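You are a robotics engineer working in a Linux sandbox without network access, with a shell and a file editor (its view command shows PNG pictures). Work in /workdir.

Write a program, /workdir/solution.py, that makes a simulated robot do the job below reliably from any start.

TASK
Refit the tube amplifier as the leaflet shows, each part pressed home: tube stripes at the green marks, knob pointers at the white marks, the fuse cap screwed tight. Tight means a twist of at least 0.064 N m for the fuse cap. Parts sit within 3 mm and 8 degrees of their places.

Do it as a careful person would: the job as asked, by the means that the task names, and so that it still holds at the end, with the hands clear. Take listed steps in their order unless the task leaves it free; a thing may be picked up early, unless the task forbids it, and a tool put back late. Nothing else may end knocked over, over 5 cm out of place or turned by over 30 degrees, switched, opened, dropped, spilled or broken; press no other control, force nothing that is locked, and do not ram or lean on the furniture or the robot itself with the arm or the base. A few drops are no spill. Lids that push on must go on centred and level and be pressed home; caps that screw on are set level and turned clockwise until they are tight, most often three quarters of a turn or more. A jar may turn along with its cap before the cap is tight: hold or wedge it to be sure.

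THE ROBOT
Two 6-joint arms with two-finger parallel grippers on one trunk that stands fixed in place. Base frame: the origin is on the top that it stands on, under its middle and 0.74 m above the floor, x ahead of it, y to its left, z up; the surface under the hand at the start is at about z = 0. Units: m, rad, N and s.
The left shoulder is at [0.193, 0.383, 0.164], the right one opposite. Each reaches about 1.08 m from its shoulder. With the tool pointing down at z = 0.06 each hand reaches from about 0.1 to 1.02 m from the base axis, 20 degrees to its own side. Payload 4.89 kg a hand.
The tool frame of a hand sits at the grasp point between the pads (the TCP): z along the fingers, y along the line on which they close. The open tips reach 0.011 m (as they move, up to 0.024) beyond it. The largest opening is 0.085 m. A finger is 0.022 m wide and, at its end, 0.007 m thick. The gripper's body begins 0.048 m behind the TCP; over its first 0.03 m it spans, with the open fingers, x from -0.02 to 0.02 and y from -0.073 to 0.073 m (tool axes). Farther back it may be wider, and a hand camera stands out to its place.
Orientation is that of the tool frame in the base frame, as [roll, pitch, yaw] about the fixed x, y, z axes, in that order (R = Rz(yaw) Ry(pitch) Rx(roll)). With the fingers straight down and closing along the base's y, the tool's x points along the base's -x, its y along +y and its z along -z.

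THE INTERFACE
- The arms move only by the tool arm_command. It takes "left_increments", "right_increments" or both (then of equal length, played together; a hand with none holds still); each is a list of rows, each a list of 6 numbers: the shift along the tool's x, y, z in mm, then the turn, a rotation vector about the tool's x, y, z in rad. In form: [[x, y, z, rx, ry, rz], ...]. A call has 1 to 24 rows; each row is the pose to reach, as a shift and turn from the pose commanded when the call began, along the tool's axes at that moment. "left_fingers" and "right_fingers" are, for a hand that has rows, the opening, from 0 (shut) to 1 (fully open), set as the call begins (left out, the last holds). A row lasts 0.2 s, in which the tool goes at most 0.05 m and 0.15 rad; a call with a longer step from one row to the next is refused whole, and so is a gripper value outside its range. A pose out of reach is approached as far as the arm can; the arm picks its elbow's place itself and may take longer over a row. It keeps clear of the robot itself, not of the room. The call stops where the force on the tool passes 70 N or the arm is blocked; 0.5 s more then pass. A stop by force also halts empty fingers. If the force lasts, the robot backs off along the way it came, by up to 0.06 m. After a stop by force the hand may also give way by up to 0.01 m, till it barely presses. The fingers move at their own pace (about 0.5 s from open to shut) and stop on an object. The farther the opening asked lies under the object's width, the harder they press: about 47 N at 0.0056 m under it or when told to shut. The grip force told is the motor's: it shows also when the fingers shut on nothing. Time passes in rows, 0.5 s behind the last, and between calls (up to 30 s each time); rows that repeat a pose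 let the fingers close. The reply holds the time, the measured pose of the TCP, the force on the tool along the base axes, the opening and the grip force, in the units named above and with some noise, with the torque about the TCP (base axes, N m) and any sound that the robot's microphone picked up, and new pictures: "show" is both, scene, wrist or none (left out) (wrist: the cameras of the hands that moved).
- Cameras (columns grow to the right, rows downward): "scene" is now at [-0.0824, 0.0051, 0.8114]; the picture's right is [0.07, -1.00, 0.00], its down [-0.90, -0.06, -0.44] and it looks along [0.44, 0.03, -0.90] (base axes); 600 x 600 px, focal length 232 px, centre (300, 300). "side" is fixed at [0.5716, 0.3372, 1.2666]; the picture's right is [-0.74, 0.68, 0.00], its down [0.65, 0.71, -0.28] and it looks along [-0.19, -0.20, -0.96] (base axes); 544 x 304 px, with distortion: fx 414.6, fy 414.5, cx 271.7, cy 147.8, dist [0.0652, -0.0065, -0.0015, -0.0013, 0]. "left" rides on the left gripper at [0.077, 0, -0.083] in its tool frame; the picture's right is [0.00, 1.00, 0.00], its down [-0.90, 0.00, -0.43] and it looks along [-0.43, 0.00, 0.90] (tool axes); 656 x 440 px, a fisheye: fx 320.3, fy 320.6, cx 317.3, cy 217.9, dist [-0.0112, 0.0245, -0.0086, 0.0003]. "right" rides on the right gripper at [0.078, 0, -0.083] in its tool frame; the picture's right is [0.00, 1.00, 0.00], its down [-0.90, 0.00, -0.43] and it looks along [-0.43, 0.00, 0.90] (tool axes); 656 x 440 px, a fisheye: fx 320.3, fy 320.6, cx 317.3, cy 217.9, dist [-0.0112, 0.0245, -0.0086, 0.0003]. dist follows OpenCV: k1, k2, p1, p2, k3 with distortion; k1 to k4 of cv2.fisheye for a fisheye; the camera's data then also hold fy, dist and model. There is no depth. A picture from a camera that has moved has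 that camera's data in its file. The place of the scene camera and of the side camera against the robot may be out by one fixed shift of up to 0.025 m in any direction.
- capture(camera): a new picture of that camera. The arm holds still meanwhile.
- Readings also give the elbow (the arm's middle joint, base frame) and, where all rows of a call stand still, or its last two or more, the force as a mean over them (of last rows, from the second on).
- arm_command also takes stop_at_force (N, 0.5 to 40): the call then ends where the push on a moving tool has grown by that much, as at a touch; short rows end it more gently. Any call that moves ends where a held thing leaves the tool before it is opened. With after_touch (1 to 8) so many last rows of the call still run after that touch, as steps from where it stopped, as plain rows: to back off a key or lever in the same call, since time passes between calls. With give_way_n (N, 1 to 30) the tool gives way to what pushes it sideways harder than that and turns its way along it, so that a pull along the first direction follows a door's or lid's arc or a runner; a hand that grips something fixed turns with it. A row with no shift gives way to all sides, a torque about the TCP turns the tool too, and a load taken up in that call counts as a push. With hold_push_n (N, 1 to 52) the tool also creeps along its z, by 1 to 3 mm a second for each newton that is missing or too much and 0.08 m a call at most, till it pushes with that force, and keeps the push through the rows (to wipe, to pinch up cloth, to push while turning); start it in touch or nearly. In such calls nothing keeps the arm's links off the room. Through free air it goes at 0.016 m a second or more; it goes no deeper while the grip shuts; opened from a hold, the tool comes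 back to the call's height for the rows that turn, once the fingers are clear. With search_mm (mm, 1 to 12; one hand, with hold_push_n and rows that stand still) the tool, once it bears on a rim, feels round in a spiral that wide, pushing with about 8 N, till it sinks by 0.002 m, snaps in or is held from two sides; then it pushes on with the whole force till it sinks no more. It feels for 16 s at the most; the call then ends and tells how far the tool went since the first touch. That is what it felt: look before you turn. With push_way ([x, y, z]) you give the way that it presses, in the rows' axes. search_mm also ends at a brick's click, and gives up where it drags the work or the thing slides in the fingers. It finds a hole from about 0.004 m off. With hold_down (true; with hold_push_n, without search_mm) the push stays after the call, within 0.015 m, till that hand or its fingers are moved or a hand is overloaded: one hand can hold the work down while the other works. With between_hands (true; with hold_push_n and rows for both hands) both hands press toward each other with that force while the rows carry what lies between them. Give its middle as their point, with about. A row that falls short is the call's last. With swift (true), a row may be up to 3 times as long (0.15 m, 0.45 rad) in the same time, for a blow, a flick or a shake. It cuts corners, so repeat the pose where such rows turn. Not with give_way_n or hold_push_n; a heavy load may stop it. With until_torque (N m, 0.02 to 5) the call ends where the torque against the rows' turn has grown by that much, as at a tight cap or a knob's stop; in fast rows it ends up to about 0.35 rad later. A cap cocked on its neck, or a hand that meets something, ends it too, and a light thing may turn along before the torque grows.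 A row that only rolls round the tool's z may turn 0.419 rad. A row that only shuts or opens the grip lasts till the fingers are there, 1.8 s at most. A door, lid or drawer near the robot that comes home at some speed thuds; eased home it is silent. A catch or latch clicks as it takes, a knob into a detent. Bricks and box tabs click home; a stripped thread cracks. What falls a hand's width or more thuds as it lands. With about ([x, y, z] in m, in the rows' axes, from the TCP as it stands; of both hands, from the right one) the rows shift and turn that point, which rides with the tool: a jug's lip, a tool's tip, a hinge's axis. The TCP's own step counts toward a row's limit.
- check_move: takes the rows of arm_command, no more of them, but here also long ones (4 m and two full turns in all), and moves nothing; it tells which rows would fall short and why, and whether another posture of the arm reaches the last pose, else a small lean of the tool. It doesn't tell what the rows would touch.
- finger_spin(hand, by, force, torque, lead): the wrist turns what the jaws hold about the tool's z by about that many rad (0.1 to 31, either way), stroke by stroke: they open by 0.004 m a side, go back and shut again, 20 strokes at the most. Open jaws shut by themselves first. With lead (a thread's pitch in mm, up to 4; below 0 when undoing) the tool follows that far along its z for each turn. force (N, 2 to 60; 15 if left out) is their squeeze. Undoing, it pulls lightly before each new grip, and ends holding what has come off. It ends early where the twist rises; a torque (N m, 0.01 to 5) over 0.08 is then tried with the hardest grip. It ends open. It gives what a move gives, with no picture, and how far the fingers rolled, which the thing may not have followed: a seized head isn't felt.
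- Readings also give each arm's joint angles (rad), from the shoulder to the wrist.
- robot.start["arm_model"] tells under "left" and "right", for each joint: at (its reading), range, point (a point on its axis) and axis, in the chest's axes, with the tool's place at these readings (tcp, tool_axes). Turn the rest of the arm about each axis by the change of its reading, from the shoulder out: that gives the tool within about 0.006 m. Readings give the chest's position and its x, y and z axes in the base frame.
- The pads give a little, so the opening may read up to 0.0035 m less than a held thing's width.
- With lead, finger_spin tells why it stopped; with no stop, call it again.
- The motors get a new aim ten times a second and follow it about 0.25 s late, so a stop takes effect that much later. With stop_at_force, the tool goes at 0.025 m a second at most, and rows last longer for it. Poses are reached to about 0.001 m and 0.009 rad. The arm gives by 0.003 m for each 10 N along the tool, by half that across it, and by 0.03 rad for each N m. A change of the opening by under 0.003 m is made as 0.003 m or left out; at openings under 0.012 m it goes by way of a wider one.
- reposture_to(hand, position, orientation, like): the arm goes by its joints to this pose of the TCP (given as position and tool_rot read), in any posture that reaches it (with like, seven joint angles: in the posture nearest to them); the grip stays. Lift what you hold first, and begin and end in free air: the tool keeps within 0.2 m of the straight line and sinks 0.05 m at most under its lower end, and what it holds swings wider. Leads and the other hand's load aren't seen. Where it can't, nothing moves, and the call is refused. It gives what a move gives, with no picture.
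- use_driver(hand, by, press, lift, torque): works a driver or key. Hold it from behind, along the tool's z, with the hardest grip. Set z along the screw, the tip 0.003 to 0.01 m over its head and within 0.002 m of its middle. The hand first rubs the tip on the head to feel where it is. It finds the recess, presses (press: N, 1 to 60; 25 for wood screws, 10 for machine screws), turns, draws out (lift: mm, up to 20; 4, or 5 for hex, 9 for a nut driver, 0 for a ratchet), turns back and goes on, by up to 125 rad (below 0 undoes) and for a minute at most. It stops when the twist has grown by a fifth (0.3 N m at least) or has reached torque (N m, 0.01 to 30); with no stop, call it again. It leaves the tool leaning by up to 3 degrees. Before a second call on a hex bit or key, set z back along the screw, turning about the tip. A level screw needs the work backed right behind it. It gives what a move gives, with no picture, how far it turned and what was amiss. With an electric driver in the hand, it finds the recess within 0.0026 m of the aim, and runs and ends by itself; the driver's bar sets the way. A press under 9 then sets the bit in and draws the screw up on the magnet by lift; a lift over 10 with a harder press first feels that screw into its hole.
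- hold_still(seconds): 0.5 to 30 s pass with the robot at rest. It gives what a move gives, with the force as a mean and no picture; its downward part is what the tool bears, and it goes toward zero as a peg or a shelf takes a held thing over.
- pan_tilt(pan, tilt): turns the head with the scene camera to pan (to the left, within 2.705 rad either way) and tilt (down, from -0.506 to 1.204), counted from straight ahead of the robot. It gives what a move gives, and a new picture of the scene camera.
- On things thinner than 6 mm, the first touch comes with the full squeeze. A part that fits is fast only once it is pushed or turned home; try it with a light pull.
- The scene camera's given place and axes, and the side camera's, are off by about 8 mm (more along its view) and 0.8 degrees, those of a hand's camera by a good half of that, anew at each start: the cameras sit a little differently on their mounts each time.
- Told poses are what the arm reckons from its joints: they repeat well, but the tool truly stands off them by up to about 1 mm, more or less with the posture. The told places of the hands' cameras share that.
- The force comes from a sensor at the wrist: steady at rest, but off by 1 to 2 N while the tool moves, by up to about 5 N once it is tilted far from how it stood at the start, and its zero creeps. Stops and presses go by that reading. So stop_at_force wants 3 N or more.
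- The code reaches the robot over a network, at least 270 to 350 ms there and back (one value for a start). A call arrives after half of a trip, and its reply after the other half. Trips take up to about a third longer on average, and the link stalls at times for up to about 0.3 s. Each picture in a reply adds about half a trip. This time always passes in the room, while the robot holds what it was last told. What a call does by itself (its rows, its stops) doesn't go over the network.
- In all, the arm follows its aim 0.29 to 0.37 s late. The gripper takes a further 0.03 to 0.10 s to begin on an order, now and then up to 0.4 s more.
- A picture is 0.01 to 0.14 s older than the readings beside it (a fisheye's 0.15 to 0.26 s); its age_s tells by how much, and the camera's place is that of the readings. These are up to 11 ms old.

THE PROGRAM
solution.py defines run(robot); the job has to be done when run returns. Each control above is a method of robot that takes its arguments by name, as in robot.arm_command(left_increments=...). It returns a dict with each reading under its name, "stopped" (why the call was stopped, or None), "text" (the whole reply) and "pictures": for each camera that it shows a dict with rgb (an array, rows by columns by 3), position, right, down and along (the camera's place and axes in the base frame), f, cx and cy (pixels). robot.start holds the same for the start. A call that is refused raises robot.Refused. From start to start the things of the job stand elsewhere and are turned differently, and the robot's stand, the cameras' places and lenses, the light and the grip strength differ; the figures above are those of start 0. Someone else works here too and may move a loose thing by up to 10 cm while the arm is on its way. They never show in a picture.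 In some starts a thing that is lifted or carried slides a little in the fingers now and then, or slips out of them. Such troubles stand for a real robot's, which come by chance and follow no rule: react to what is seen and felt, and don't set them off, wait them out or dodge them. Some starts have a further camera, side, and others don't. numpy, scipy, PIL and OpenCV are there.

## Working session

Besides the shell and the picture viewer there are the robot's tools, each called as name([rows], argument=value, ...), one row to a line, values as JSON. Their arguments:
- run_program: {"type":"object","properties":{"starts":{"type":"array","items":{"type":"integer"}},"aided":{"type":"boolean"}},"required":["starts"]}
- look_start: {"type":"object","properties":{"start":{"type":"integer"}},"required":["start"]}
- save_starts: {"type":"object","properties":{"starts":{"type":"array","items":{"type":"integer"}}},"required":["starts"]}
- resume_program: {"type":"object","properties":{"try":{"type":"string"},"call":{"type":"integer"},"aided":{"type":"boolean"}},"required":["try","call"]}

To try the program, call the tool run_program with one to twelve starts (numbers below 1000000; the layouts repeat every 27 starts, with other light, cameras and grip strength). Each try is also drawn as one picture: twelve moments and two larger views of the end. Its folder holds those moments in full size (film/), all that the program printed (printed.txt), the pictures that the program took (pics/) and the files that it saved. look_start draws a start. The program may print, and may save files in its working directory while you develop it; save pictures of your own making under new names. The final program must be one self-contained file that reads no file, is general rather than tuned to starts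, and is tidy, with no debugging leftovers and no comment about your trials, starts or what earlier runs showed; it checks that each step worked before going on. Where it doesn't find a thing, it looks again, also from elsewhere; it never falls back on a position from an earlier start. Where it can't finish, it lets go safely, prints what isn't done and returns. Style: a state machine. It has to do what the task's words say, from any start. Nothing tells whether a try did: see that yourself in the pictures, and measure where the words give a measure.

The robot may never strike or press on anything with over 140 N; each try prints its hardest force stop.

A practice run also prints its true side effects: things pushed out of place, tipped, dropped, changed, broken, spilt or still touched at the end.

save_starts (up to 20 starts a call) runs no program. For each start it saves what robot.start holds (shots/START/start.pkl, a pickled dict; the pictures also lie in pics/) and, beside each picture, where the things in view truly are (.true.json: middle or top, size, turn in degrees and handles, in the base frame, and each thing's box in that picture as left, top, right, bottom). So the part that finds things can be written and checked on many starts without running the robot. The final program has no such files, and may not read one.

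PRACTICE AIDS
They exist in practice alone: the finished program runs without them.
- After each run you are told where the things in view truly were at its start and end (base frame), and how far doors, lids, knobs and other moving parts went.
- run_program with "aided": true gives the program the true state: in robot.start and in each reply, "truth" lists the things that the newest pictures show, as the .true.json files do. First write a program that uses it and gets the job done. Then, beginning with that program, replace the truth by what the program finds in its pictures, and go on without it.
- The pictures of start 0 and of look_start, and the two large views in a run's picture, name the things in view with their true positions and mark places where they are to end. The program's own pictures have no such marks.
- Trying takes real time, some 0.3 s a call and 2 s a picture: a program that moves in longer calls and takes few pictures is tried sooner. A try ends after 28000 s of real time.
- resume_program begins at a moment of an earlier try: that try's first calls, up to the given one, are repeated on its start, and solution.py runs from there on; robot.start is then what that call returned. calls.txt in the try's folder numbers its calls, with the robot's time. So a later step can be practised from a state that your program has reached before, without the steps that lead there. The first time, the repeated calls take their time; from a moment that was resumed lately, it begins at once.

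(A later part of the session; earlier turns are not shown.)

```bash
cd /workdir && cat src/k_arms.py src/l_job.py
```

```text
# ---------------------------------------------------------------- driving the arms

ROW_SHIFT, ROW_TURN, ROWS_PER_CALL = 0.044, 0.13, 22


class Setback(Exception):
    """A step did not work out."""


class OutOfReach(Setback):
    def __init__(self, pose):
        super().__init__(f"the {pose.hand} arm fell short of {pose.position.round(3)}")
        self.pose = pose


def stations(rows):
    """Shares of a way that is so many rows long.  The last steps are short, so that the arm settles on its aim."""
    left = np.r_[np.linspace(rows, 0.27, max(int(np.ceil(rows - 0.27)), 0) + 1)[1:], 0.09, 0.0]
    return 1 - left[left < rows] / rows if rows > 0 else np.ones(1)


class Arms:
    """The robot's two arms: their state, their loads, their cameras and their moves."""

    def __init__(self, robot):
        self.robot, self.reading = robot, dict(robot.start)
        self.cameras = {hand: Camera() for hand in HANDS}
        self.load = dict.fromkeys(HANDS)
        self.snaps = 0

    def pose(self, hand):
        axes = Rotation.from_euler("xyz", self.reading[f"{hand}_tool_rot"]).as_matrix()
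        return Pose(hand, np.array(self.reading[f"{hand}_position"], float), axes, self.reading[f"{hand}_grip_width"])

    def joints(self, hand):
        joints = self.pose(hand).joints
        return np.delete(self.reading[f"{hand}_joint angles"], 2) if joints is None else joints

    def twist(self, hand):
        """The torque with which the tool turns its load clockwise, seen from above."""
        return self.reading[f"{hand}_wrist_torque"][2]

    def carried(self, hand):
        """The hand's load in the base frame."""
        return self.load[hand].moved(self.pose(hand))

    def solids(self, hand):
        return link_solids(hand, self.joints(hand)) + self.pose(hand).boxes() + (self.carried(hand).solids() if self.load[hand] else [])

    def note(self, reply):
        """Take in the readings of a reply, and notice a load that has left its hand."""
        self.reading.update(reply)
        self.snaps += "heard: snap" in reply["text"]
        for hand, load in self.load.items():
            if load and self.pose(hand).opening < 0.5 * grip_width(load):
                self.load[hand] = None
                raise Setback(f"the {load.kind} slipped out of the {hand} hand")

    def look(self, hand):
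        self.note(self.robot.capture(camera=hand))
        robot = POST + link_solids(hand, self.joints(hand)) + link_solids(other(hand), self.joints(other(hand)))
        return View(self.cameras[hand], self.reading["pictures"][hand], self.pose(hand), robot, self.pose(other(hand)))

    def play(self, poses, opening=None, **options):
        """Take a tool through these poses.  Returns whether the robot stopped on the way."""
        hand = poses[0].hand
        if opening is not None:
            options[f"{hand}_fingers"] = float(np.clip(opening / WIDEST, 0, 1))
        for first in range(0, len(poses), ROWS_PER_CALL):
            start, batch = self.pose(hand), poses[first:first + ROWS_PER_CALL]
            rows = [np.r_[(pose.position - start.position) @ start.axes / MM, rotvec(start.axes.T @ pose.axes)].tolist() for pose in batch]
            try:
                self.note(self.robot.arm_command(**{f"{hand}_increments": rows}, **options))
            except self.robot.Refused as refusal:
                raise Setback(f"the {hand} arm refused a move: {refusal}") from None
            if "out of reach" in self.reading["text"] and np.linalg.norm(self.pose(hand).position - batch[-1].position) > 3 * MM:
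                raise OutOfReach(poses[-1])
            if self.reading["stopped"]:
                return True
        return False

    def line(self, goal, step=ROW_SHIFT, **options):
        """Move a tool in a straight line, by this much a row.  Returns whether the robot stopped on the way."""
        start = self.pose(goal.hand)
        shift, swing = goal.position - start.position, rotvec(goal.axes @ start.axes.T)
        shares = stations(max(np.linalg.norm(shift) / step, np.linalg.norm(swing) / ROW_TURN))
        return self.play([Pose(goal.hand, start.position + share * shift, turn(swing, share) @ start.axes) for share in shares], **options)

    def approach(self, goal):
        """Move a tool in a straight line that is meant to be free, but stop at a touch."""
        if self.line(goal, 0.02, stop_at_force=8):
            raise Setback(f"the {goal.hand} hand touched something on its way")

    def follow(self, hand, waypoints, opening=None):
        """Move an arm along straight lines in joint space."""
        poses = []
        for start, end in zip(waypoints, waypoints[1:]):
            joints = sweep(start, end, 0.01)
            tcps, axes, _ = forward(hand, joints)
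            turns = Rotation.from_matrix(axes[1:] @ axes[:-1].transpose(0, 2, 1)).magnitude()
            rows = np.r_[0, np.cumsum(np.maximum(np.linalg.norm(np.diff(tcps, axis=0), axis=1) / ROW_SHIFT, turns / ROW_TURN))]
            if rows[-1] > 1e-3:
                poses += poses_at(hand, np.stack([np.interp(stations(rows[-1]) * rows[-1], rows, angles) for angles in joints.T], -1))
        if self.play(poses or [self.pose(hand)], opening):
            raise Setback(f"the {hand} arm was stopped on its way: {self.reading['stopped']}")

    def set_fingers(self, hand, opening):
        self.play([self.pose(hand)] * 2, opening)

    def grip(self, hand, part):
        """Shut the fingers on a part that lies between them, and check that they hold it."""
        opening = self.pose(hand).opening
        self.set_fingers(hand, 0.0)
        load = part.relative(self.pose(hand))
        load = replace(load, middle=load.middle * (1, 0, 1), axis=unit(load.axis * (1, 0, 1)))
        if not -3.5 * MM < self.pose(hand).opening - grip_width(load) < 4 * MM:
            self.set_fingers(hand, opening)
            raise Setback(f"the {hand} hand did not get hold of the {part.kind}")
        self.load[hand] = load

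    def let_go(self, hand, spare):
        self.load[hand] = None
        self.set_fingers(hand, self.pose(hand).opening + spare)


# ---------------------------------------------------------------- the job

# Where the right hand looks from in a survey, as TCP, heading in degrees and tilt; the left hand mirrors them.
# The first ones lie over the amplifier and serve to calibrate the camera.
SURVEY_VIEWS = [((0.36, -0.01, 0.26), 0, 0.2), ((0.5, -0.02, 0.36), 0, 0.0), ((0.45, -0.03, 0.33), 170, 0.1), ((0.36, 0.1, 0.29), 90, 0.15),
                ((0.35, -0.15, 0.3), 90, 0.15), ((0.26, -0.14, 0.3), 0, 0.15), ((0.2, -0.17, 0.3), 160, 0.15), ((0.36, -0.42, 0.32), 90, 0.2),
                ((0.52, -0.32, 0.33), 0, 0.1), ((0.31, -0.34, 0.32), 0, 0.2), ((0.4, -0.5, 0.32), -60, 0.2)]
CALIBRATION_VIEWS = 6
HOVER_Z = {**{kind: z + 0.012 for kind, z in MOUTH_Z.items()}, "shield can": 0.14, "fuse cap": 0.1}
CLEAR_MARK, CLEAR_END = 0.3, 0.3
TIGHT_TWIST = 0.12
STEPS_PER_PART = 70


class State(Enum):
    SURVEY = auto()
    CHOOSE = auto()
    INSPECT = auto()
    NUDGE = auto()
    PICK = auto()
    ASSESS = auto()
    PASS_OVER = auto()
    SET_DOWN = auto()
    ALIGN = auto()
    ENTER = auto()
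    PRESS = auto()
    SCREW = auto()
    RELEASE = auto()
    RECOVER = auto()
    FINISH = auto()


class Job:
    """The state machine.  Each state is a method that does one step and returns the next state."""

    def __init__(self, robot):
        self.arms, self.bench = Arms(robot), Bench(None)
        self.planner = Planner(self.bench)
        self.random = np.random.default_rng(0)
        self.part, self.views, self.angles = None, [], []
        self.surveys = self.steps = self.stalls = 0

    def run(self):
        state = State.SURVEY
        while state is not State.FINISH and self.steps < STEPS_PER_PART:
            self.steps += 1
            state = self.step(state)
        self.finish()

    def step(self, state):
        try:
            return getattr(self, state.name.lower())()
        except Setback as setback:
            print(f"Setback: {setback}.")
            if isinstance(setback, OutOfReach) and setback.pose.joints is not None:
                self.planner.out_of_reach.append(setback.pose)
            return State.RECOVER

    @property
    def kind(self):
        """The kind of part that the leaflet asks for next, or None."""
        return next((kind for kind, seats in SEATS.items() if (kind, seats[-1]) not in self.bench.fitted), None)

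    @property
    def holder(self):
        return next((hand for hand in HANDS if self.arms.load[hand]), None)

    # ------------------------------------------------------------ moving about

    def rise(self, hand):
        pose = self.arms.pose(hand)
        lifted = self.planner.lifted(pose, self.arms.load[hand])
        if lifted is not pose and self.arms.line(lifted, 0.02):
            raise Setback(f"the {hand} hand could not rise")

    def cross(self, hand, joints, opening=None):
        """Take an arm to a posture through free air."""
        arms = self.arms
        points = carried_points(max(arms.pose(hand).opening, opening or 0), arms.load[hand])
        route = find_route(hand, arms.joints(hand), joints, points, Obstacles(self.planner.solids() + arms.solids(other(hand))))
        if route is None:
            raise OutOfReach(poses_at(hand, joints)[0])
        arms.follow(hand, route, None if arms.load[hand] else opening)

    def rest(self, hand, postures):
        """Take an arm to the first of these postures, unless it is in one of them."""
        if all(np.abs(self.arms.joints(hand) - posture).max() > 0.1 for posture in postures):
            self.rise(hand)
            self.cross(hand, postures[0])

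    def travel(self, goal, *beyond):
        """Take a hand to a pose: up out of the clutter, across and down.  The other arm makes way for it and the poses beyond."""
        if goal.joints is None:
            raise OutOfReach(goal)
        above = self.planner.lifted(goal, self.arms.load[goal.hand])
        self.rise(goal.hand)
        self.rest(other(goal.hand), list(self.planner.clear_rests(above, goal, *beyond)) or REST_POSTURES[-1:])
        self.cross(goal.hand, above.joints, goal.opening)
        if above is not goal:
            self.arms.approach(goal)

    # ------------------------------------------------------------ looking

    def look_around(self, hand):
        views = []
        for place, angle, tilt in SURVEY_VIEWS:
            jitter = self.random.uniform(-1, 1, 4) * (0.03, 0.03, 0.01, 0.5) * (self.surveys > 1)
            pose = Pose(hand, (place + jitter[:3]) * MIRROR[hand], facing((np.radians(angle) + jitter[3]) * MIRROR[hand][1], tilt))
            if self.planner.can_reach(self.planner.obstacles(), pose):
                self.travel(pose)
                views.append(self.arms.look(hand))
        return views

    def calibrate(self, views):
        """Calibrate both cameras on the empty amplifier, and find it."""
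        frames = []
        for hand, camera in self.arms.cameras.items():
            camera.mount, frame, count, scatter = calibrate(views[hand][:CALIBRATION_VIEWS], find_amplifier(views[hand][0]))
            if count < 20 or scatter > 0.5:
                raise Setback(f"the {hand} camera did not make out the amplifier")
            for view in views[hand]:
                view.set_mount(camera.mount)
            camera.table_tint = table_tint(views[hand])
            frames.append(frame)
        self.bench.amplifier = Frame(np.mean([frame.origin for frame in frames], 0), np.mean([frame.angle for frame in frames]))

    def find_amplifier_again(self, views):
        known = self.bench.amplifier
        frame, count = locate(views, known, 6 * MM, known.origin)
        if count < 6:
            frame = fit_plate(views, "deck", DECK_CORNERS, known, 0.06, 0.2)[0]
            frame, count = locate(views, frame, 8 * MM, frame.origin)
        if count < 6:
            raise Setback("the amplifier was not made out")
        self.bench.amplifier = frame

    def sight(self, hand):
        """Look at the chosen part and refine its pose.  Returns whether it is still there; if not, look for it nearby."""
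        bench, part, view = self.bench, self.part, self.arms.look(hand)
        seen = bench.refit(part, [view], 3 * MM)
        if bench.merit(seen) < -0.08 and part.kind != "fuse":
            bench.loose.remove(part)
            bench.mistakes.append(part)
            bench.find_flat([view], TableMap([view], 0.015, bench.large_solids()), 2)
            return False
        self.views = (self.views if gap(seen.middle, part.middle) < 3 * MM else []) + [view]
        if len(self.views) > 1:
            seen = bench.refit(seen, self.views, MM)
        if seen.is_upright and seen.kind in MARK_HEADING:
            mark, strength = find_mark(seen, view, bench.sight_of(part))
            seen.mark = mark if strength > CLEAR_MARK else part.mark
        self.part = bench.loose[bench.loose.index(part)] = seen
        return True

    def measure(self, hand, views):
        """Find out how a hand's load sits in its fingers.  Returns the load in the base frame."""
        pose, expected = self.arms.pose(hand), self.arms.carried(hand)
        part = fit_held(expected, pose.axes, views, 1.5 * MM)
        if part.kind in MARK_HEADING:
            mark, strength = max((find_mark(part, view) for view in views), key=lambda found: found[1])
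            if strength > CLEAR_MARK:
                part.mark = mark
            elif hangs(self.arms.load[hand]) and stripe_in_view(self.arms.load[hand]):
                part.mark = None
        self.arms.load[hand] = part.relative(pose)
        return part

    # ------------------------------------------------------------ the states

    def survey(self):
        """Look over the whole table with both hands, and find the amplifier and the parts."""
        self.surveys += 1
        self.steps += 10
        views = {hand: self.look_around(hand) for hand in HANDS[::-1]}
        if self.bench.amplifier is None:
            self.calibrate(views)
        else:
            self.find_amplifier_again(views["left"] + views["right"])
        self.bench.survey(views["left"] + views["right"])
        return State.CHOOSE

    def choose(self):
        """Choose the part of the next kind that is easiest to grip."""
        if self.kind is None:
            return State.FINISH
        parts = [part for part in self.bench.loose if part.kind == self.kind]
        if not parts:
            return State.SURVEY
        self.part = cheapest([(1.0, part) for part in parts], lambda part: np.clip(self.planner.grip(part, part)[1] - 1, 0, 100))[0]
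        return State.INSPECT

    def inspect(self):
        """Look closely at the chosen part: where it is, where its mark points, and which end is its top."""
        self.views, evidence = [], 0.0
        has_ends = self.part.kind in ("capacitor", "shield can")
        along = heading(self.part.axis)
        for angle, tilt in [(along, -0.3), (along + np.pi, -0.3)] if has_ends else [(0.0 if self.part.is_upright else along + 1.2, -0.1)]:
            pose = self.planner.viewpoint(self.part, angle, tilt, self.bench.sight_of(self.part))
            if pose is None or abs(evidence) > CLEAR_END:
                break
            self.travel(pose)
            if not self.sight(pose.hand):
                return State.CHOOSE
            if has_ends:
                evidence += top_evidence(self.part, self.views[-1], self.bench.sight_of(self.part))
        if evidence < 0:
            self.part.axis = -self.part.axis
        return State.PICK

    def nudge(self):
        """Push a part out of a gap where the fingers have no room, or else clear a neighbour away."""
        bench, part = self.bench, self.part
        push = None if part.is_upright else self.planner.nudge(part)
        if push is None:
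            for neighbour in sorted(bench.loose, key=lambda thing: gap(thing.middle, part.middle)):
                if neighbour is not part and gap(neighbour.middle, part.middle) < 0.15 and self.planner.grip(neighbour, neighbour)[0]:
                    self.part = neighbour
                    return State.INSPECT
            bench.mistakes.append(part)
            print(f"There is no way to grip the {part.kind}.")
            return State.SURVEY
        first, last, pushed = push
        self.travel(first, last)
        self.arms.line(last, 4 * MM, stop_at_force=6)
        reached = self.arms.pose(first.hand)
        self.arms.line(reached.shifted(6 * MM * unit(first.position - last.position)))
        self.part = bench.loose[bench.loose.index(part)] = replace(pushed, middle=pushed.middle + (reached.position - last.position) * (1, 1, 0))
        return State.INSPECT

    def pick(self):
        """Take a last look from just over the part, grip it and lift it."""
        planned = self.part
        grip = self.planner.grip(planned, planned)[0]
        if grip is None:
            return State.NUDGE
        self.travel(grip.backed(APPROACH), grip)
        if not self.sight(grip.hand):
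            return State.CHOOSE
        adjusted = following(grip, planned, self.part)
        if np.linalg.norm(adjusted.position - grip.position) > 4 * MM:
            return State.PICK
        self.arms.approach(adjusted)
        self.arms.grip(grip.hand, self.part)
        self.bench.loose.remove(self.part)
        self.rise(grip.hand)
        return State.ASSESS

    def assess(self):
        """Decide by how the load sits whether it can go to its seat or has to be gripped anew."""
        hand = self.holder
        self.measure(hand, [self.arms.look(hand)])
        load = self.arms.load[hand]
        if load.kind != self.kind:
            return State.SET_DOWN
        if not hangs(load):
            return State.PASS_OVER if can_take_over(load) else State.SET_DOWN
        if self.planner.seating(hand, load, self.planner.obstacles()):
            return State.ALIGN
        return State.PASS_OVER if load.kind in SIDE_GRIPS else State.SET_DOWN

    def pass_over(self):
        """Pass the load to the other hand: from a grip at its side to one at its top, or back."""
        arms, giver, taker = self.arms, self.holder, other(self.holder)
        meeting = self.planner.meeting(giver, arms.load[giver])
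        if meeting is None:
            return State.SET_DOWN
        holding, grip = meeting
        if np.linalg.norm(arms.pose(giver).position - holding.position) > 0.01:
            self.travel(holding)
        self.rise(taker)
        self.cross(taker, grip.backed(STAND_OFF).joints, grip.opening)
        views = [arms.look(giver), arms.look(taker)]
        part = self.measure(giver, views)
        if hangs(arms.load[giver]):
            grip = side_grip(taker, part, grip.axes[:, 2])
        elif part.kind not in TUBES and top_evidence(part, views[1]) < -CLEAR_END:
            arms.load[giver].axis = -arms.load[giver].axis
            return State.ASSESS
        else:
            blind_side = grip.rolled(MIRROR[giver][1] * np.pi / 2).axes[:, 0] if part.kind in TUBES else grip.axes[:, 0]
            grip = self.planner.taking(arms.pose(giver), part, blind_side if part.mark is None else part.mark)
            if grip is None:
                return State.SET_DOWN
        self.cross(taker, grip.backed(STAND_OFF).joints, grip.opening)
        arms.approach(grip)
        arms.grip(taker, part)
        arms.let_go(giver, SPARES[0])
        arms.line(arms.pose(giver).backed(STAND_OFF), 0.02)
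        return State.ASSESS

    def set_down(self):
        """Put the load where it can be gripped in a better way."""
        arms, hand = self.arms, self.holder
        pose = self.planner.setting_down(hand, arms.load[hand])
        if pose is None:
            raise Setback(f"there is no place for the {arms.load[hand].kind}")
        self.travel(pose.shifted(0.025 * Z), pose)
        arms.line(pose.shifted(-2 * MM * Z), 2 * MM, stop_at_force=5)
        self.part = pose_part = arms.load[hand].moved(pose)
        self.bench.loose.append(pose_part)
        arms.let_go(hand, SPARES[0])
        arms.line(arms.pose(hand).backed(APPROACH), 0.02)
        return State.CHOOSE

    def align(self):
        """Check where the amplifier stands, hold the load over its seat and measure both in the same picture."""
        arms, bench, hand = self.arms, self.bench, self.holder
        if not self.stalls:
            overview = self.planner.overview(hand, arms.load[hand])
            if overview:
                self.travel(overview)
                bench.amplifier, count = locate([arms.look(hand)], bench.amplifier, 6 * MM, bench.seat(self.kind, 0.0))
        self.angles = self.planner.seating(hand, arms.load[hand], self.planner.obstacles())
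        if not self.angles:
            return State.ASSESS
        self.travel(self.placing(HOVER_Z[self.kind]), self.placing(RELEASE_Z[self.kind]))
        view = arms.look(hand)
        bench.amplifier, count = locate([view], bench.amplifier, 3 * MM, bench.seat(self.kind, 0.0))
        self.measure(hand, [view])
        self.angles = self.planner.seating(hand, arms.load[hand], self.planner.obstacles())
        return State.ENTER if self.angles else State.ASSESS

    def placing(self, z):
        """The pose that holds the load over its seat, with its foot at this height."""
        return placing(self.holder, self.arms.load[self.holder], self.bench.seat(self.kind, z), self.angles[0])

    def depth(self):
        """How far the load's foot is below the mouth of its seat."""
        return self.bench.seat(self.kind, MOUTH_Z[self.kind])[2] - self.arms.carried(self.holder).at(0.0)[2]

    def push(self, force, poses=None, **options):
        """Push the load down with this force while the tool stands still or goes through these poses."""
        pose = self.arms.pose(self.holder)
        return self.arms.play(poses or [pose] * 3, hold_push_n=force, push_way=(-Z @ pose.axes).tolist(), **options)

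    def enter(self):
        """Lower the load till it bears on something."""
        arms, kind = self.arms, self.kind
        arms.snaps = 0
        arms.line(self.placing(HOVER_Z[kind] - 5 * MM), 5 * MM)
        if kind == "shield can":
            arms.approach(self.placing(MOUTH_Z[kind] + 6 * MM))
        arms.line(self.placing(RELEASE_Z[kind] - (0 if kind == "fuse" else 2 * MM)), 2 * MM, stop_at_force=5)
        if kind == "fuse cap":
            return State.SCREW
        if kind == "fuse" and self.depth() > 5 * MM:
            return State.RELEASE
        return State.PRESS

    def press(self):
        """Press the load home, feeling for the way in if it rests on the rim."""
        arms, kind = self.arms, self.kind
        if self.depth() < 4 * MM and kind != "fuse":
            self.push(14)
        if self.depth() < 4 * MM:
            self.push(8 if kind == "fuse" else 14, search_mm=3)
        if self.depth() < 4 * MM:
            self.stalls += 1
            arms.line(self.placing(HOVER_Z[kind]), 5 * MM)
            raise Setback(f"the {kind} did not go into its seat")
        if kind == "fuse":
            return State.RELEASE
        for force in (25, 38, 52):
            self.push(force)
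            if arms.snaps:
                return State.RELEASE
        raise Setback(f"the {kind} did not snap home")

    def screw(self):
        """Turn the cap clockwise, stroke by stroke, till it is tight."""
        arms, hand = self.arms, self.holder
        for _ in range(40):
            z = MOUTH_Z[self.kind] - self.depth()
            stroke = [placing(hand, arms.load[hand], self.bench.seat(self.kind, z), angle) for angle in self.angles]
            slack = arms.twist(hand)
            if self.push(4, stroke, until_torque=TIGHT_TWIST):
                for _ in range(12):
                    if arms.twist(hand) - slack > TIGHT_TWIST:
                        return State.RELEASE
                    arms.play([arms.pose(hand).rolled(0.015)] * 2)
            cap = standing(self.kind, self.bench.seat(self.kind, 0.0), arms.carried(hand).at(0.0)[2])
            arms.let_go(hand, RELEASE_SPARE)
            arms.line(top_grip(hand, cap, level(self.angles[0])))
            arms.grip(hand, cap)
        raise Setback("the fuse cap did not get tight")

    def release(self):
        """Let the fitted part go and lift the hand clear of it."""
        hand, kind = self.holder, self.kind
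        self.arms.let_go(hand, RELEASE_SPARE)
        self.bench.fitted.append((kind, SEATS[kind][sum(fitted == kind for fitted, _ in self.bench.fitted)]))
        self.steps = self.stalls = 0
        self.rise(hand)
        self.arms.look(hand)
        return State.CHOOSE

    def recover(self):
        """Get the hands clear after a setback, and go on from what they hold."""
        arms = self.arms
        for hand in HANDS:
            pose = arms.pose(hand)
            surroundings = Obstacles(self.planner.solids() + arms.solids(other(hand)))
            if not arms.load[hand] and surroundings.room(pose.points(20), 0.02) < 0.015 and pose.backed(APPROACH).joints is not None:
                arms.line(pose.backed(APPROACH), 0.02)
        if self.holder:
            self.rise(self.holder)
            return State.ASSESS
        return State.CHOOSE if self.bench.rack else State.SURVEY

    def finish(self):
        """Put down what is still held, take both arms away, and say what is not done."""
        for _ in range(3):
            if self.holder:
                self.step(State.SET_DOWN)
        for hand in HANDS:
            try:
                self.rest(hand, REST_POSTURES)
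            except Setback as setback:
                print(f"Setback: {setback}.")
        left = [kind for kind, seats in SEATS.items() for seat in seats if (kind, seat) not in self.bench.fitted]
        print(f"Not fitted: {', '.join(left)}." if left else "The amplifier is refitted.")


def run(robot):
    Job(robot).run()
```

```bash
cd /workdir && cat src/a_geometry.py src/b_solids.py src/c_parts.py
```

```text
"""Refit the tube amplifier in the order of its leaflet.

The hand cameras are calibrated on the amplifier's sockets and survey the table.  A state machine then
takes each part in turn: it looks at it from close by, grips it, passes a lying part to the other hand
so that it hangs upright, measures how it sits in the fingers, presses it home and checks the result.
All lengths are in metres and all angles in radians, in the base frame unless said otherwise.
"""
from dataclasses import dataclass, field, replace
from enum import Enum, auto
from functools import cached_property, lru_cache
from itertools import product

import cv2
import numpy as np
from scipy import ndimage
from scipy.optimize import least_squares
from scipy.spatial.transform import Rotation

MM = 0.001
X, Y, Z = np.eye(3)
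DOWN = np.diag([-1.0, 1.0, -1.0])
HANDS = ("left", "right")


# ---------------------------------------------------------------- geometry

def turn(axis, angle):
    return Rotation.from_rotvec(np.asarray(axis) * angle).as_matrix()


def rotvec(matrix):
    return Rotation.from_matrix(matrix).as_rotvec()


def unit(vector):
    return vector / np.linalg.norm(vector, axis=-1, keepdims=True)


def wrap(angle):
    return (angle + np.pi) % (2 * np.pi) - np.pi


def level(angle):
    """The level unit vector(s) with this heading."""
    return np.stack([np.cos(angle), np.sin(angle), np.zeros_like(angle)], -1)


def heading(vector):
    return np.arctan2(vector[..., 1], vector[..., 0])


def at_height(point, z):
    return np.array([point[0], point[1], z])


def gap(a, b):
    """The distance of two points, seen from above."""
    return np.hypot(a[0] - b[0], a[1] - b[1])


def facing(angle, tilt=0.0):
    """Fingers down and the camera looking toward this heading; a positive tilt makes it look steeper."""
    return turn(Z, angle) @ turn(Y, tilt) @ DOWN


def frame_about(axis, toward=X):
    """Axes whose z is this axis and whose x leans toward the given direction."""
    z = unit(axis)
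    y = unit(np.cross(z, toward + 1e-4 * Y))
    return np.stack([np.cross(y, z), y, z], -1)


def grid(middle, across, along, half_across, half_along, step):
    """The points of a plane, one per pixel: columns run across, rows along."""
    a = np.arange(-round(half_across / step), round(half_across / step) + 1) * step
    b = np.arange(-round(half_along / step), round(half_along / step) + 1) * step
    return middle + a[None, :, None] * across + b[:, None, None] * along


def peak(values):
    """The index of the largest value, refined by a parabola along each axis, and that value."""
    index = np.array(np.unravel_index(np.argmax(values), values.shape))
    fine = index.astype(float)
    top = values[tuple(index)]
    for axis, step in enumerate(np.eye(values.ndim, dtype=int)):
        if 0 < index[axis] < values.shape[axis] - 1:
            before, after = values[tuple(index - step)], values[tuple(index + step)]
            fine[axis] += 0.5 * (before - after) / min(before - 2 * top + after, -1e-12)
    return fine, float(top)


# ---------------------------------------------------------------- the arms

SHOULDER = np.array([0.06, -0.42, 0.164])
UPPER_ARM, FOREARM, WRIST_SIDE, WRIST_LINK, WRIST_TO_TCP = 0.425, 0.392, 0.134, 0.1, 0.242
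JOINT_RANGE = np.array([[-2.9, 2.9], [-1.6, 1.9], [0.25, 2.72], [-1.1, 4.7], [0.35, 2.79], [-3.02, 3.02]])
MIRROR = {"right": np.array([1.0, 1.0, 1.0]), "left": np.array([1.0, -1.0, 1.0])}


def other(hand):
    return "left" if hand == "right" else "right"


def forward(hand, joints):
    """For rows of joint angles: the TCPs, the tool axes and the links as (start, end, radius)."""
    q = np.atleast_2d(joints).T[:, :, None]
    out, side = level(q[0, :, 0]), level(q[0, :, 0] + np.pi / 2)
    elbow = SHOULDER + UPPER_ARM * (np.sin(q[1]) * out + np.cos(q[1]) * Z)
    wrist = elbow + FOREARM * (np.sin(q[1] + q[2]) * out + np.cos(q[1] + q[2]) * Z)
    pitch = q[1] + q[2] - q[3]
    link = np.cos(pitch) * out - np.sin(pitch) * Z
    z = np.cos(q[4]) * side - np.sin(q[4]) * (np.cos(pitch) * Z + np.sin(pitch) * out)
    x = -np.cos(q[5]) * link - np.sin(q[5]) * np.cross(z, link)
    bend = wrist + WRIST_SIDE * side
    last = bend + WRIST_LINK * link
    lump = SHOULDER + 0.138 * side
    links = [(lump, elbow + 0.138 * side, 0.058), (elbow + 0.14 * side, elbow, 0.062), (elbow, wrist, 0.046),
             (wrist, bend, 0.046), (bend - 0.015 * link, last, 0.046), (last - 0.015 * z, last + 0.125 * z, 0.044),
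             (SHOULDER + 0 * side, lump, 0.068), (SHOULDER + 0 * side, SHOULDER - 0.15 * Z + 0 * side, 0.07)]
    m = MIRROR[hand]
    axes = np.stack([x, np.cross(z, x), z], -1) * np.outer(m, m)
    return (last + WRIST_TO_TCP * z) * m, axes, [(a * m, b * m, r) for a, b, r in links]


def inverse(hand, position, axes):
    """The joint angles, elbow up, that give this tool pose, or None."""
    m = MIRROR[hand]
    x, _, z = (axes * np.outer(m, m)).T
    last = position * m - WRIST_TO_TCP * z - SHOULDER
    distance = np.hypot(last[0], last[1])
    if distance < WRIST_SIDE + 0.02:
        return None
    pan = heading(last) - np.arcsin(WRIST_SIDE / distance)
    out, side = level(pan), level(pan + np.pi / 2)
    pitch = np.arctan2(-z @ out, -z[2])
    link = np.cos(pitch) * out - np.sin(pitch) * Z
    wrist = last - WRIST_LINK * link
    cosine = ((wrist @ out) ** 2 + wrist[2] ** 2 - UPPER_ARM ** 2 - FOREARM ** 2) / (2 * UPPER_ARM * FOREARM)
    if abs(cosine) > 1:
        return None
    elbow = np.arccos(cosine)
    lift = np.arctan2(wrist @ out, wrist[2]) - np.arctan2(FOREARM * np.sin(elbow), UPPER_ARM + FOREARM * cosine)
    joints = np.array([pan, lift, elbow, lift + elbow - pitch, np.arccos(np.clip(z @ side, -1, 1)),
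                       np.arctan2(-x @ np.cross(z, link), -x @ link)])
    return joints if np.all((joints >= JOINT_RANGE[:, 0]) & (joints <= JOINT_RANGE[:, 1])) else None


# ---------------------------------------------------------------- solids

@dataclass
class Frame:
    """Where a thing stands on the table: its origin and its heading."""
    origin: np.ndarray
    angle: float

    def __call__(self, local):
        return self.origin + np.asarray(local, float) @ turn(Z, self.angle).T

    def local(self, points):
        return (points - self.origin) @ turn(Z, self.angle)

    def box(self, low, high):
        """The box between two corners that are given in this frame, in mm."""
        low, high = np.array(low) * MM, np.array(high) * MM
        return Box(self((low + high) / 2), turn(Z, self.angle), np.abs(high - low) / 2)


@dataclass
class Box:
    middle: np.ndarray
    axes: np.ndarray
    half: np.ndarray

    def distance(self, points):
        beyond = np.abs((points - self.middle) @ self.axes) - self.half
        return np.linalg.norm(np.maximum(beyond, 0), axis=-1) + np.minimum(beyond.max(-1), 0)

    def skin(self):
        corners = np.stack(np.meshgrid(*[np.linspace(-1, 1, 5)] * 3), -1).reshape(-1, 3)
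        return self.middle + (corners * self.half) @ self.axes.T


@dataclass
class Cylinder:
    start: np.ndarray
    end: np.ndarray
    radius: float

    def distance(self, points):
        axis, offset = unit(self.end - self.start), points - (self.start + self.end) / 2
        along = offset @ axis
        out = np.linalg.norm(offset - along[..., None] * axis, axis=-1) - self.radius
        past = np.abs(along) - np.linalg.norm(self.end - self.start) / 2
        return np.hypot(np.maximum(out, 0), np.maximum(past, 0)) + np.minimum(np.maximum(out, past), 0)

    def skin(self, rings=6):
        circle = level(np.linspace(0, 2 * np.pi, 12, endpoint=False)) @ frame_about(self.end - self.start).T
        return (np.linspace(self.start, self.end, rings)[:, None] + self.radius * circle).reshape(-1, 3)


def link_solids(hand, joints):
    """The links of an arm as cylinders that reach over their joints."""
    links = [(a[0], b[0], radius, unit(b[0] - a[0]) * radius) for a, b, radius in forward(hand, joints)[2]]
    return [Cylinder(a - over, b + over, radius) for a, b, radius, over in links]


POST = [Cylinder(-0.01 * Z, 0.03 * Z, 0.055), Cylinder(np.array([0, 0, 0.0]), np.array([-0.08, 0, 0.9]), 0.04)]
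WIDEST = 0.085


def finger_reach(width):
    """How far the finger tips reach beyond the TCP at this opening."""
    return np.interp(width, [0.0, 0.02, 0.04, 0.06, 0.085], [0.0235, 0.0235, 0.0225, 0.019, 0.011])


def hand_blocks(width):
    """The gripper as flat blocks in tool axes: for each the corners (y, z) of its side and its range of x, in mm."""
    inner, tip = width / 2 / MM, finger_reach(width) / MM
    finger = [([(inner, tip), (inner + 7, tip), (inner + 7, tip - 5), (inner, tip - 5)], (-11, 11)),
              ([(inner, tip - 5), (inner + 13, tip - 6), (inner + 16, tip - 36), (inner, tip - 38)], (-11, 11)),
              ([(inner + 4, tip - 38), (inner + 24, tip - 37), (inner + 31, tip - 46), (inner + 4, tip - 52)], (-19, 19)),
              ([(inner + 4, tip - 52), (inner + 31, tip - 46), (71, -72), (20, -62)], (-19, 19)),
              ([(20, -62), (71, -72), (71, -92), (20, -92)], (-20, 20))]
    mirrored = [([(-y, z) for y, z in corners], span) for corners, span in finger]
    body = [([(-25, -48), (25, -48), (25, -80), (-25, -80)], (-20, 20)),
            ([(-39, -80), (39, -80), (39, -130), (-39, -130)], (-30, 39)),
            ([(-18, -81), (18, -81), (18, -125), (-18, -125)], (-57, -30)),
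            ([(-24, -80), (24, -80), (24, -125), (-24, -125)], (39, 102))]
    return finger + mirrored + body


def block_points(corners, span, pitch):
    """Points on the faces of a block, about a pitch apart."""
    a, b, c, d = np.array(corners, float)
    count = lambda *lengths: int(np.ceil(max(lengths) / pitch)) + 1
    u = np.linspace(0, 1, count(np.linalg.norm(b - a), np.linalg.norm(c - d)))[:, None, None]
    v = np.linspace(0, 1, count(np.linalg.norm(d - a), np.linalg.norm(c - b)))[None, :, None]
    side = (a + u * (b - a)) * (1 - v) + (d + u * (c - d)) * v
    rim = np.vstack([side[0], side[-1], side[1:-1, 0], side[1:-1, -1]])
    return np.array([(x, y, z) for x in np.linspace(*span, count(span[1] - span[0]))
                     for y, z in (side.reshape(-1, 2) if x in span else rim)]) * MM


@lru_cache(maxsize=None)
def hand_points(width_mm, pitch):
    return np.vstack([block_points(corners, span, pitch) for corners, span in hand_blocks(width_mm * MM)])


@dataclass(frozen=True, eq=False)
class Pose:
    """A hand's TCP, its tool axes and the opening of its fingers."""
    hand: str
    position: np.ndarray
    axes: np.ndarray
    opening: float = WIDEST

    def __call__(self, local):
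        return self.position + local @ self.axes.T

    def shifted(self, offset):
        return replace(self, position=self.position + offset)

    def backed(self, distance):
        return self.shifted(-distance * self.axes[:, 2])

    def rolled(self, angle):
        return replace(self, axes=self.axes @ turn(Z, angle))

    def opened(self, spare):
        return replace(self, opening=min(self.opening + spare, WIDEST))

    @cached_property
    def joints(self):
        return inverse(self.hand, self.position, self.axes)

    def points(self, pitch):
        return self(hand_points(round(self.opening / MM), pitch))

    def boxes(self):
        """The gripper as a few boxes."""
        tip, side = finger_reach(self.opening) / MM, self.opening / 2 / MM
        blocks = np.array([[(-11, -side - 16, -16), (11, side + 16, tip)], [(-19, -side - 31, -45), (19, side + 31, tip - 37)],
                           [(-20, -71, -92), (20, 71, -45)], [(-57, -39, -130), (102, 39, -80)]]) * MM
        return [Box(self((low + high) / 2), self.axes, (high - low) / 2) for low, high in blocks]


def poses_at(hand, joints, opening=WIDEST):
    return [Pose(hand, tcp, axes, opening) for tcp, axes in zip(*forward(hand, joints)[:2])]


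# ---------------------------------------------------------------- the parts

class Shape:
    """A body of revolution with a colour that tells it from the others.

    Its outline runs from foot to top as (height, radius, colour from there on), in mm."""

    def __init__(self, telling, outline):
        self.telling = telling
        self.length = outline[-1][0] * MM
        self.heights = np.array([row[0] for row in outline]) * MM - self.length / 2
        self.radii = np.array([row[1] for row in outline]) * MM
        self.colours = [row[2] for row in outline[:-1]]
        self.radius = self.radii.max()
        self.corners = np.stack([self.radii, 0 * self.radii, self.heights], -1)
        self.slopes = unit(np.diff(self.corners, axis=0))
        self.normals = np.cross(Y, self.slopes)

    def radius_at(self, height):
        return np.interp(height, self.heights, self.radii, left=0.0, right=0.0)

    def support(self, rise):
        """The height of the middle over what the part rests on, when its axis rises by this angle."""
        rise = np.asarray(rise)[..., None]
        return (self.radii * np.abs(np.cos(rise)) - self.heights * np.sin(rise)).max(-1)

    @property
    def resting_rise(self):
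        rises = np.radians(np.arange(-10, 10, 0.25))
        return rises[np.argmin(self.support(rises))]


def tube(colour, base, base_radius, glass, length):
    pins = [(0, 0, None), (0, 4, None), (2, 10, None), (14, 10, colour), (14, base_radius, colour)]
    bulb = [(height, radius, "glass") for height, radius in [(base, base_radius)] + glass[:-1]]
    return Shape(colour, pins + bulb + [(*glass[-1], "dome"), (length - 1.5, 7.5, "dome"), (length, 0, None)])


SHAPES = {
    "brown tube": tube("brown", 34.5, 16.3, [(35.5, 14.8), (65, 21), (76, 21.8), (93, 16.3), (107.5, 14.5)], 118),
    "black tube": tube("black", 31, 15.6, [(32, 15), (87.5, 14.9)], 98),
    "red tube": tube("red", 27.5, 14.2, [(28.5, 13.3), (62.5, 12.9)], 72),
    "capacitor": Shape("blue", [(0, 0, "blue"), (0, 14.3, "blue"), (60, 14.3, "blue"), (60, 0, None)]),
    "shield can": Shape("metal", [(0, 0, "metal"), (0, 19, "metal"), (81.5, 19, "metal"), (81.5, 0, None)]),
    "fuse": Shape("metal", [(0, 0, "metal"), (0, 3.1, "metal"), (32, 3.1, "metal"), (32, 0, None)]),
    "fuse cap": Shape("red", [(0, 0, "black"), (0, 10.4, "black"), (26, 10.4, "black"), (26, 5.3, "red"), (26, 0, None)]),
    "knob": Shape("cream", [(0, 0, "cream"), (0, 14.1, "cream"), (1.5, 14.1, "cream"), (3, 11, "cream"), (19, 10.6, "cream"), (19, 0, None)]),
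}


@dataclass(eq=False)
class Part:
    """A part with its middle, its axis from foot to top and, once seen, the way that its stripe or pointer faces."""
    kind: str
    middle: np.ndarray
    axis: np.ndarray
    mark: np.ndarray = None
    score: float = 0.0

    @property
    def shape(self):
        return SHAPES[self.kind]

    def at(self, height):
        """The point of the axis at this height over the foot."""
        return self.middle + (height - self.shape.length / 2) * self.axis

    @property
    def is_upright(self):
        return self.axis[2] > 0.95

    def moved(self, pose):
        """The part in the base frame, when it is given in the frame of a tool with this pose."""
        return replace(self, middle=pose(self.middle), axis=pose.axes @ self.axis,
                       mark=None if self.mark is None else pose.axes @ self.mark)

    def relative(self, pose):
        """The part in the frame of a tool with this pose."""
        return self.moved(Pose(pose.hand, -pose.axes.T @ pose.position, pose.axes.T))

    def solids(self):
        s = self.shape
        return [Cylinder(self.middle + a * self.axis, self.middle + b * self.axis, max(r, t))
                for a, b, r, t in zip(s.heights, s.heights[1:], s.radii, s.radii[1:]) if b - a > 2.5 * MM]


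def grip_width(load):
    """How wide the pads stand when they hold a part that lies so in the tool's frame."""
    heights = np.linspace(-0.5, 0.5, 60) * load.shape.length
    x, _, z = (load.middle + heights[:, None] * load.axis).T
    outside = np.maximum(np.abs(x) - 11 * MM, np.abs(z - 4.5 * MM) - 18 * MM)
    return 2 * load.shape.radius_at(heights[outside <= max(outside.min(), 0)]).max()
```

```bash
cd /workdir && cat src/d_camera.py src/e_amp.py
```

```text
# ---------------------------------------------------------------- hand cameras

CAMERA_PLACE = np.array([0.0775, 0.0, -0.083])
CAMERA_AXES = Rotation.from_euler("xyz", [-0.4445, 0.0, np.pi / 2]).as_matrix()

# A tint is the logarithm of red over green, blue over green and green, each less that of the bare table.
# Every colour has its usual tint and the spread around it.
COLOURS = {
    "table": ((0.0, 0.0, -0.1), (0.04, 0.04, 0.55)),
    "wood": ((0.05, -0.2, 0.45), (0.07, 0.07, 0.45)),
    "glass": ((-0.14, 0.11, 0.0), (0.06, 0.06, 0.4)),
    "dome": ((-0.17, 0.12, -0.2), (0.08, 0.09, 0.6)),
    "metal": ((-0.19, 0.15, 0.45), (0.08, 0.08, 0.55)),
    "black": ((-0.09, 0.11, -0.65), (0.08, 0.09, 0.27)),
    "brown": ((0.27, -0.13, -0.25), (0.12, 0.12, 0.4)),
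    "red": ((0.75, 0.0, -0.4), (0.25, 0.2, 0.6)),
    "blue": ((-0.42, 0.65, -0.1), (0.17, 0.17, 0.6)),
    "deck": ((-0.23, 0.18, 0.1), (0.06, 0.06, 0.35)),
    "cream": ((-0.15, -0.01, 0.6), (0.06, 0.08, 0.4)),
    "paper": ((-0.2, 0.1, 0.85), (0.07, 0.09, 0.25)),
}


@dataclass
class Camera:
    """What is known of a hand's camera: its shift and turn from the nominal seat, and how it sees the table."""
    mount: np.ndarray = field(default_factory=lambda: np.zeros(6))
    table_tint: np.ndarray = field(default_factory=lambda: np.zeros(3, np.float32))


class View:
    """One picture of a hand's fisheye camera, with the poses of both hands and the rest of the robot at that time."""

    def __init__(self, camera, picture, pose, robot_solids, other_pose):
        self.camera, self.pose, self.robot_solids, self.other_pose = camera, pose, robot_solids, other_pose
        self.rgb = np.asarray(picture["rgb"])
        self.focal = np.array([picture["f"], picture["fy"]])
        self.centre = np.array([picture["cx"], picture["cy"]])
        self.distortion = np.r_[np.asarray(picture["dist"])[::-1], 1.0]
        u, _, vt = np.linalg.svd(np.array([picture["right"], picture["down"], picture["along"]]).T)
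        self.tcp, self.tool = pose.position, u @ vt @ CAMERA_AXES.T
        self.likenesses = {}
        self.set_mount(camera.mount)

    def set_mount(self, mount):
        self.place = self.tcp + self.tool @ (CAMERA_PLACE + mount[:3])
        self.axes = self.tool @ Rotation.from_rotvec(mount[3:]).as_matrix() @ CAMERA_AXES

    def pixel(self, points):
        local = (points - self.place) @ self.axes
        radius = np.hypot(local[..., 0], local[..., 1]) + 1e-12
        angle = np.arctan2(radius, local[..., 2])
        bent = angle * np.polyval(self.distortion, np.minimum(angle, 1.3) ** 2)
        return local[..., :2] * (bent / radius)[..., None] * self.focal + self.centre

    def ray(self, pixels):
        offset = (np.asarray(pixels, float) - self.centre) / self.focal
        bent = angle = np.linalg.norm(offset, axis=-1) + 1e-12
        for _ in range(5):
            angle = bent / np.polyval(self.distortion, angle ** 2)
        local = np.concatenate([offset * (np.sin(angle) / bent)[..., None], np.cos(angle)[..., None]], -1)
        return local @ self.axes.T

    def on_level(self, pixels, z):
        rays = self.ray(pixels)
        return self.place + rays * ((z - self.place[2]) / np.minimum(rays[..., 2], -1e-6))[..., None]

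    @staticmethod
    def read(image, pixels):
        """The values of an image at these pixels; zero outside it."""
        flat = pixels.astype(np.float32).reshape(-1, 2)
        values = cv2.remap(image, np.resize(flat, (len(flat) // 1024 + 1, 1024, 2)), None, cv2.INTER_LINEAR)
        return values.reshape(-1, *image.shape[2:])[:len(flat)].reshape(pixels.shape[:-1] + image.shape[2:])

    def sample(self, image, points):
        return self.read(image, self.pixel(points))

    def shows(self, points):
        return self.sample(self.open_pixels, points) > 0.99

    def without(self, mask, bodies):
        """A mask, cleared where these convex bodies appear; each is given by points on it."""
        mask = mask.copy()
        for points in bodies:
            ahead = points[unit(points - self.place) @ self.axes[:, 2] > 0.2]
            if len(ahead) > 2:
                cv2.fillConvexPoly(mask, cv2.convexHull(np.round(self.pixel(ahead)).astype(np.int32)), 0.0)
        return mask

    @cached_property
    def open_pixels(self):
        """One where the picture shows the room, zero where it shows the robot or the lens's rim."""
        lens = np.zeros(self.rgb.shape[:2], np.float32)
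        cv2.circle(lens, tuple(self.centre.astype(int).tolist()), int(1.02 * self.focal[0]), 1.0, -1)
        blocks = [(self.pose, hand_blocks(self.pose.opening)[:11]), (self.other_pose, hand_blocks(self.other_pose.opening))]
        grippers = [pose(block_points(*block, 12)) for pose, shown in blocks for block in shown]
        return cv2.erode(self.without(lens, grippers + [solid.skin() for solid in self.robot_solids]), np.ones((3, 3)))

    @cached_property
    def grey(self):
        return self.rgb.mean(2, dtype=np.float32)

    @property
    def raw_tint(self):
        red, green, blue = np.moveaxis(np.log(cv2.GaussianBlur(self.rgb.astype(np.float32), (0, 0), 0.6) + 4), 2, 0)
        return np.dstack([red - green, blue - green, green])

    @cached_property
    def tint(self):
        return self.raw_tint - self.camera.table_tint

    def nearness(self, colour):
        usual, spread = np.array(COLOURS[colour], np.float32)
        return np.exp(-0.5 * (((self.tint - usual) / spread) ** 2).sum(-1))

    @cached_property
    def ground(self):
        """For each pixel, how near it is to the colour of the table or of the rack."""
        return self.nearness("table") + self.nearness("wood")

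    def likeness(self, colour):
        """For each pixel, from 0 to 1, how much more it looks like this colour than like the ground."""
        if colour not in self.likenesses:
            near = self.nearness(colour)
            self.likenesses[colour] = near / (self.ground + 0.08 + (0 if colour in ("table", "wood") else near))
        return self.likenesses[colour]


TABLE = Frame(np.zeros(3), 0.0).box((-130, -700, -50), (740, 700, 0))


def table_points(z, step):
    return grid(at_height(TABLE.middle, z), X, Y, TABLE.half[0], TABLE.half[1], step)


def table_tint(views):
    """The commonest brownish tint on the table top."""
    points = table_points(0.0, 0.01)
    tints = np.vstack([view.sample(view.raw_tint, points[view.shows(points)]) for view in views])
    tints = tints[(tints[:, 0] > 0.04) & (tints[:, 1] < -0.02)]
    usual = np.median(tints, 0)
    for _ in range(3):
        usual = np.median(tints[np.abs(tints - usual)[:, :2].max(1) < 0.05], 0)
    return usual


# ---------------------------------------------------------------- the amplifier

DECK_Z, SOCKET_Z, CLAMP_Z, SHAFT_Z, HOLDER_Z = 0.057, 0.071, 0.067, 0.073, 0.077
SEATS = {
    "brown tube": [(68, 0)],
    "capacitor": [(74, 58), (74, -58)],
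    "black tube": [(0, 116), (0, 48), (0, -48), (0, -116)],
    "red tube": [(-50, 82), (-50, 0), (-50, -82)],
    "shield can": [(-50, 82), (-50, 0), (-50, -82)],
    "fuse": [(-50, -145)],
    "fuse cap": [(-50, -145)],
    "knob": [(-98, 124), (-98, 41), (-98, -41), (-98, -124)],
}
# The height of a part's foot where it meets its seat, where it is home and where the fingers let it go.
MOUTH_Z = {**dict.fromkeys(SEATS, SOCKET_Z), "capacitor": CLAMP_Z, "fuse": HOLDER_Z, "fuse cap": HOLDER_Z, "knob": SHAFT_Z}
HOME_Z = {**dict.fromkeys(SEATS, DECK_Z), "capacitor": 0.056, "fuse cap": 0.066, "knob": 0.0595}
RELEASE_Z = {**HOME_Z, "fuse": 0.066}
TUBES = ("brown tube", "black tube", "red tube")
SOCKETS = np.array([(x * MM, y * MM, SOCKET_Z) for kind in TUBES for x, y in SEATS[kind]])
LANDMARKS = np.vstack([SOCKETS, [(-77.4 * MM, y * MM, DECK_Z) for _, y in SEATS["knob"]]])
DECK_CORNERS = [(-117, -166, 57), (108, -166, 57), (108, 166, 57), (-117, 166, 57)]
PATTERN_STEP = 0.4 * MM


def find_amplifier(view):
    """A first guess of the amplifier's frame, from the pattern of its eight white sockets."""
    step = 2 * MM
    points = grid(at_height(view.tcp, SOCKET_Z), X, Y, 0.3, 0.36, step)
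    seen, light = view.shows(points).astype(np.float32), np.log(view.sample(view.grey, points) + 8)
    mean = lambda width: cv2.GaussianBlur(light * seen, (0, 0), width) / (cv2.GaussianBlur(seen, (0, 0), width) + 1e-6)
    discs = np.clip(mean(4) - mean(11), -0.3, 0.3) * seen
    best = (-np.inf, None)
    for angle in np.radians(np.arange(-60, 61, 1.5)):
        shifts = Frame(np.zeros(3), angle)(SOCKETS)[:, :2] / step
        total = sum(cv2.warpAffine(discs, np.array([[1, 0, -u], [0, 1, -v]]), discs.shape[::-1]) for u, v in shifts)
        row, column = np.unravel_index(total.argmax(), total.shape)
        if total[row, column] > best[0]:
            best = (total[row, column], Frame(at_height(points[row, column], 0.0), angle))
    return best[1]


@lru_cache(maxsize=None)
def landmark_pattern(is_socket):
    """A socket's ring of eight pin holes or a knob's white mark, with the mask of what counts in it."""
    patch = grid(np.zeros(3), X, Y, 12 * MM, 12 * MM, PATTERN_STEP) / MM
    if is_socket:
        holes = 8.75 * level(np.radians(22.5 + 45 * np.arange(8)))
        pattern = -sum(np.exp(-((patch - hole) ** 2).sum(-1) / (2 * 1.15 ** 2)) for hole in holes)
        mask = np.abs(np.linalg.norm(patch, axis=-1) - 9) < 2.5
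    else:
        pattern = ndimage.gaussian_filter((np.abs(patch) < (3.5, 1.4, 1)).all(-1) * 1.0, 1.2)
        mask = (np.abs(patch) < (5.5, 5, 1)).all(-1)
    return pattern.astype(np.float32), mask.astype(np.float32)


def find_landmark(view, amplifier, number, reach):
    """The pixel of a landmark that lies within reach of where it is expected, or None."""
    guess, across, along = amplifier(LANDMARKS[number]), level(amplifier.angle), level(amplifier.angle + np.pi / 2)
    if not view.shows(guess + 10 * MM * np.array([X, Y, -X, -Y])).all():
        return None
    pattern, mask = landmark_pattern(number < len(SOCKETS))
    image = view.sample(view.grey, grid(guess, across, along, 12 * MM + reach, 12 * MM + reach, PATTERN_STEP))
    match = cv2.matchTemplate(image, pattern, cv2.TM_CCOEFF_NORMED, mask=mask)
    index, score = peak(np.nan_to_num(match, nan=0.0, posinf=0.0, neginf=0.0))
    offset = (index - (np.array(match.shape) - 1) / 2) * PATTERN_STEP
    if score < (0.75 if number < len(SOCKETS) else 0.85) or np.abs(offset).max() > reach - PATTERN_STEP:
        return None
    return view.pixel(guess + offset[1] * across + offset[0] * along)


def locate(views, amplifier, reach, near):
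    """The amplifier's frame by the landmarks in these views, those near a point counting most, and how many agree."""
    sightings = [(k, view.on_level(pixel, LANDMARKS[k, 2])) for view in views for k in range(len(LANDMARKS))
                 for pixel in [find_landmark(view, amplifier, k, reach)] if pixel is not None]
    if not sightings:
        return amplifier, 0
    marks, seen = LANDMARKS[[k for k, _ in sightings]], np.array([place for _, place in sightings])
    weights = 1 / np.hypot(1, np.linalg.norm((seen - near)[:, :2], axis=1, keepdims=True) / 0.05)
    frame = lambda values: Frame(amplifier.origin + values * (1, 1, 0), amplifier.angle + values[2])
    misses = lambda values: (frame(values)(marks) - seen)[:, :2] / MM
    values = least_squares(lambda values: np.r_[(misses(values) * weights).ravel(), 0.1 * values[2] / reach],
                           np.zeros(3), loss="soft_l1", f_scale=0.3, x_scale=MM).x
    return frame(values), int((np.linalg.norm(misses(values), axis=1) < 1.5).sum())


def calibrate(views, amplifier):
    """Fit a camera's mount and the amplifier's frame to the sockets in its views.

    Returns the mount, the frame, the number of sightings and their scatter in pixels."""
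    def unpack(values):
        for view in views:
            view.set_mount(values[:6])
        return Frame(values[6:9].copy(), values[9])

    def errors(values):
        sockets = unpack(values)(SOCKETS)
        misses = [views[n].pixel(sockets[k]) - pixels for n, (k, pixels) in sightings.items()]
        prior = np.r_[values[:3] / 0.02, values[3:6] / 0.03, values[8] / 0.002]
        return np.r_[np.concatenate(misses).ravel(), prior]

    values = np.r_[np.zeros(6), amplifier.origin, amplifier.angle]
    for reach in (22 * MM, 6 * MM, 2.4 * MM):
        frame, sightings = unpack(values), {}
        for n, view in enumerate(views):
            found = [(k, find_landmark(view, frame, k, reach)) for k in range(len(SOCKETS))]
            found = [(k, pixel) for k, pixel in found if pixel is not None]
            if found:
                sightings[n] = ([k for k, _ in found], np.array([pixel for _, pixel in found]))
        count = sum(len(k) for k, _ in sightings.values())
        if count < 6:
            return np.zeros(6), amplifier, count, np.inf
        fit = least_squares(errors, values, loss="soft_l1", f_scale=0.4, x_scale=MM)
        values = fit.x
    return values[:6], unpack(values), count, float(np.sqrt(np.mean(fit.fun[:-7] ** 2)))
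```

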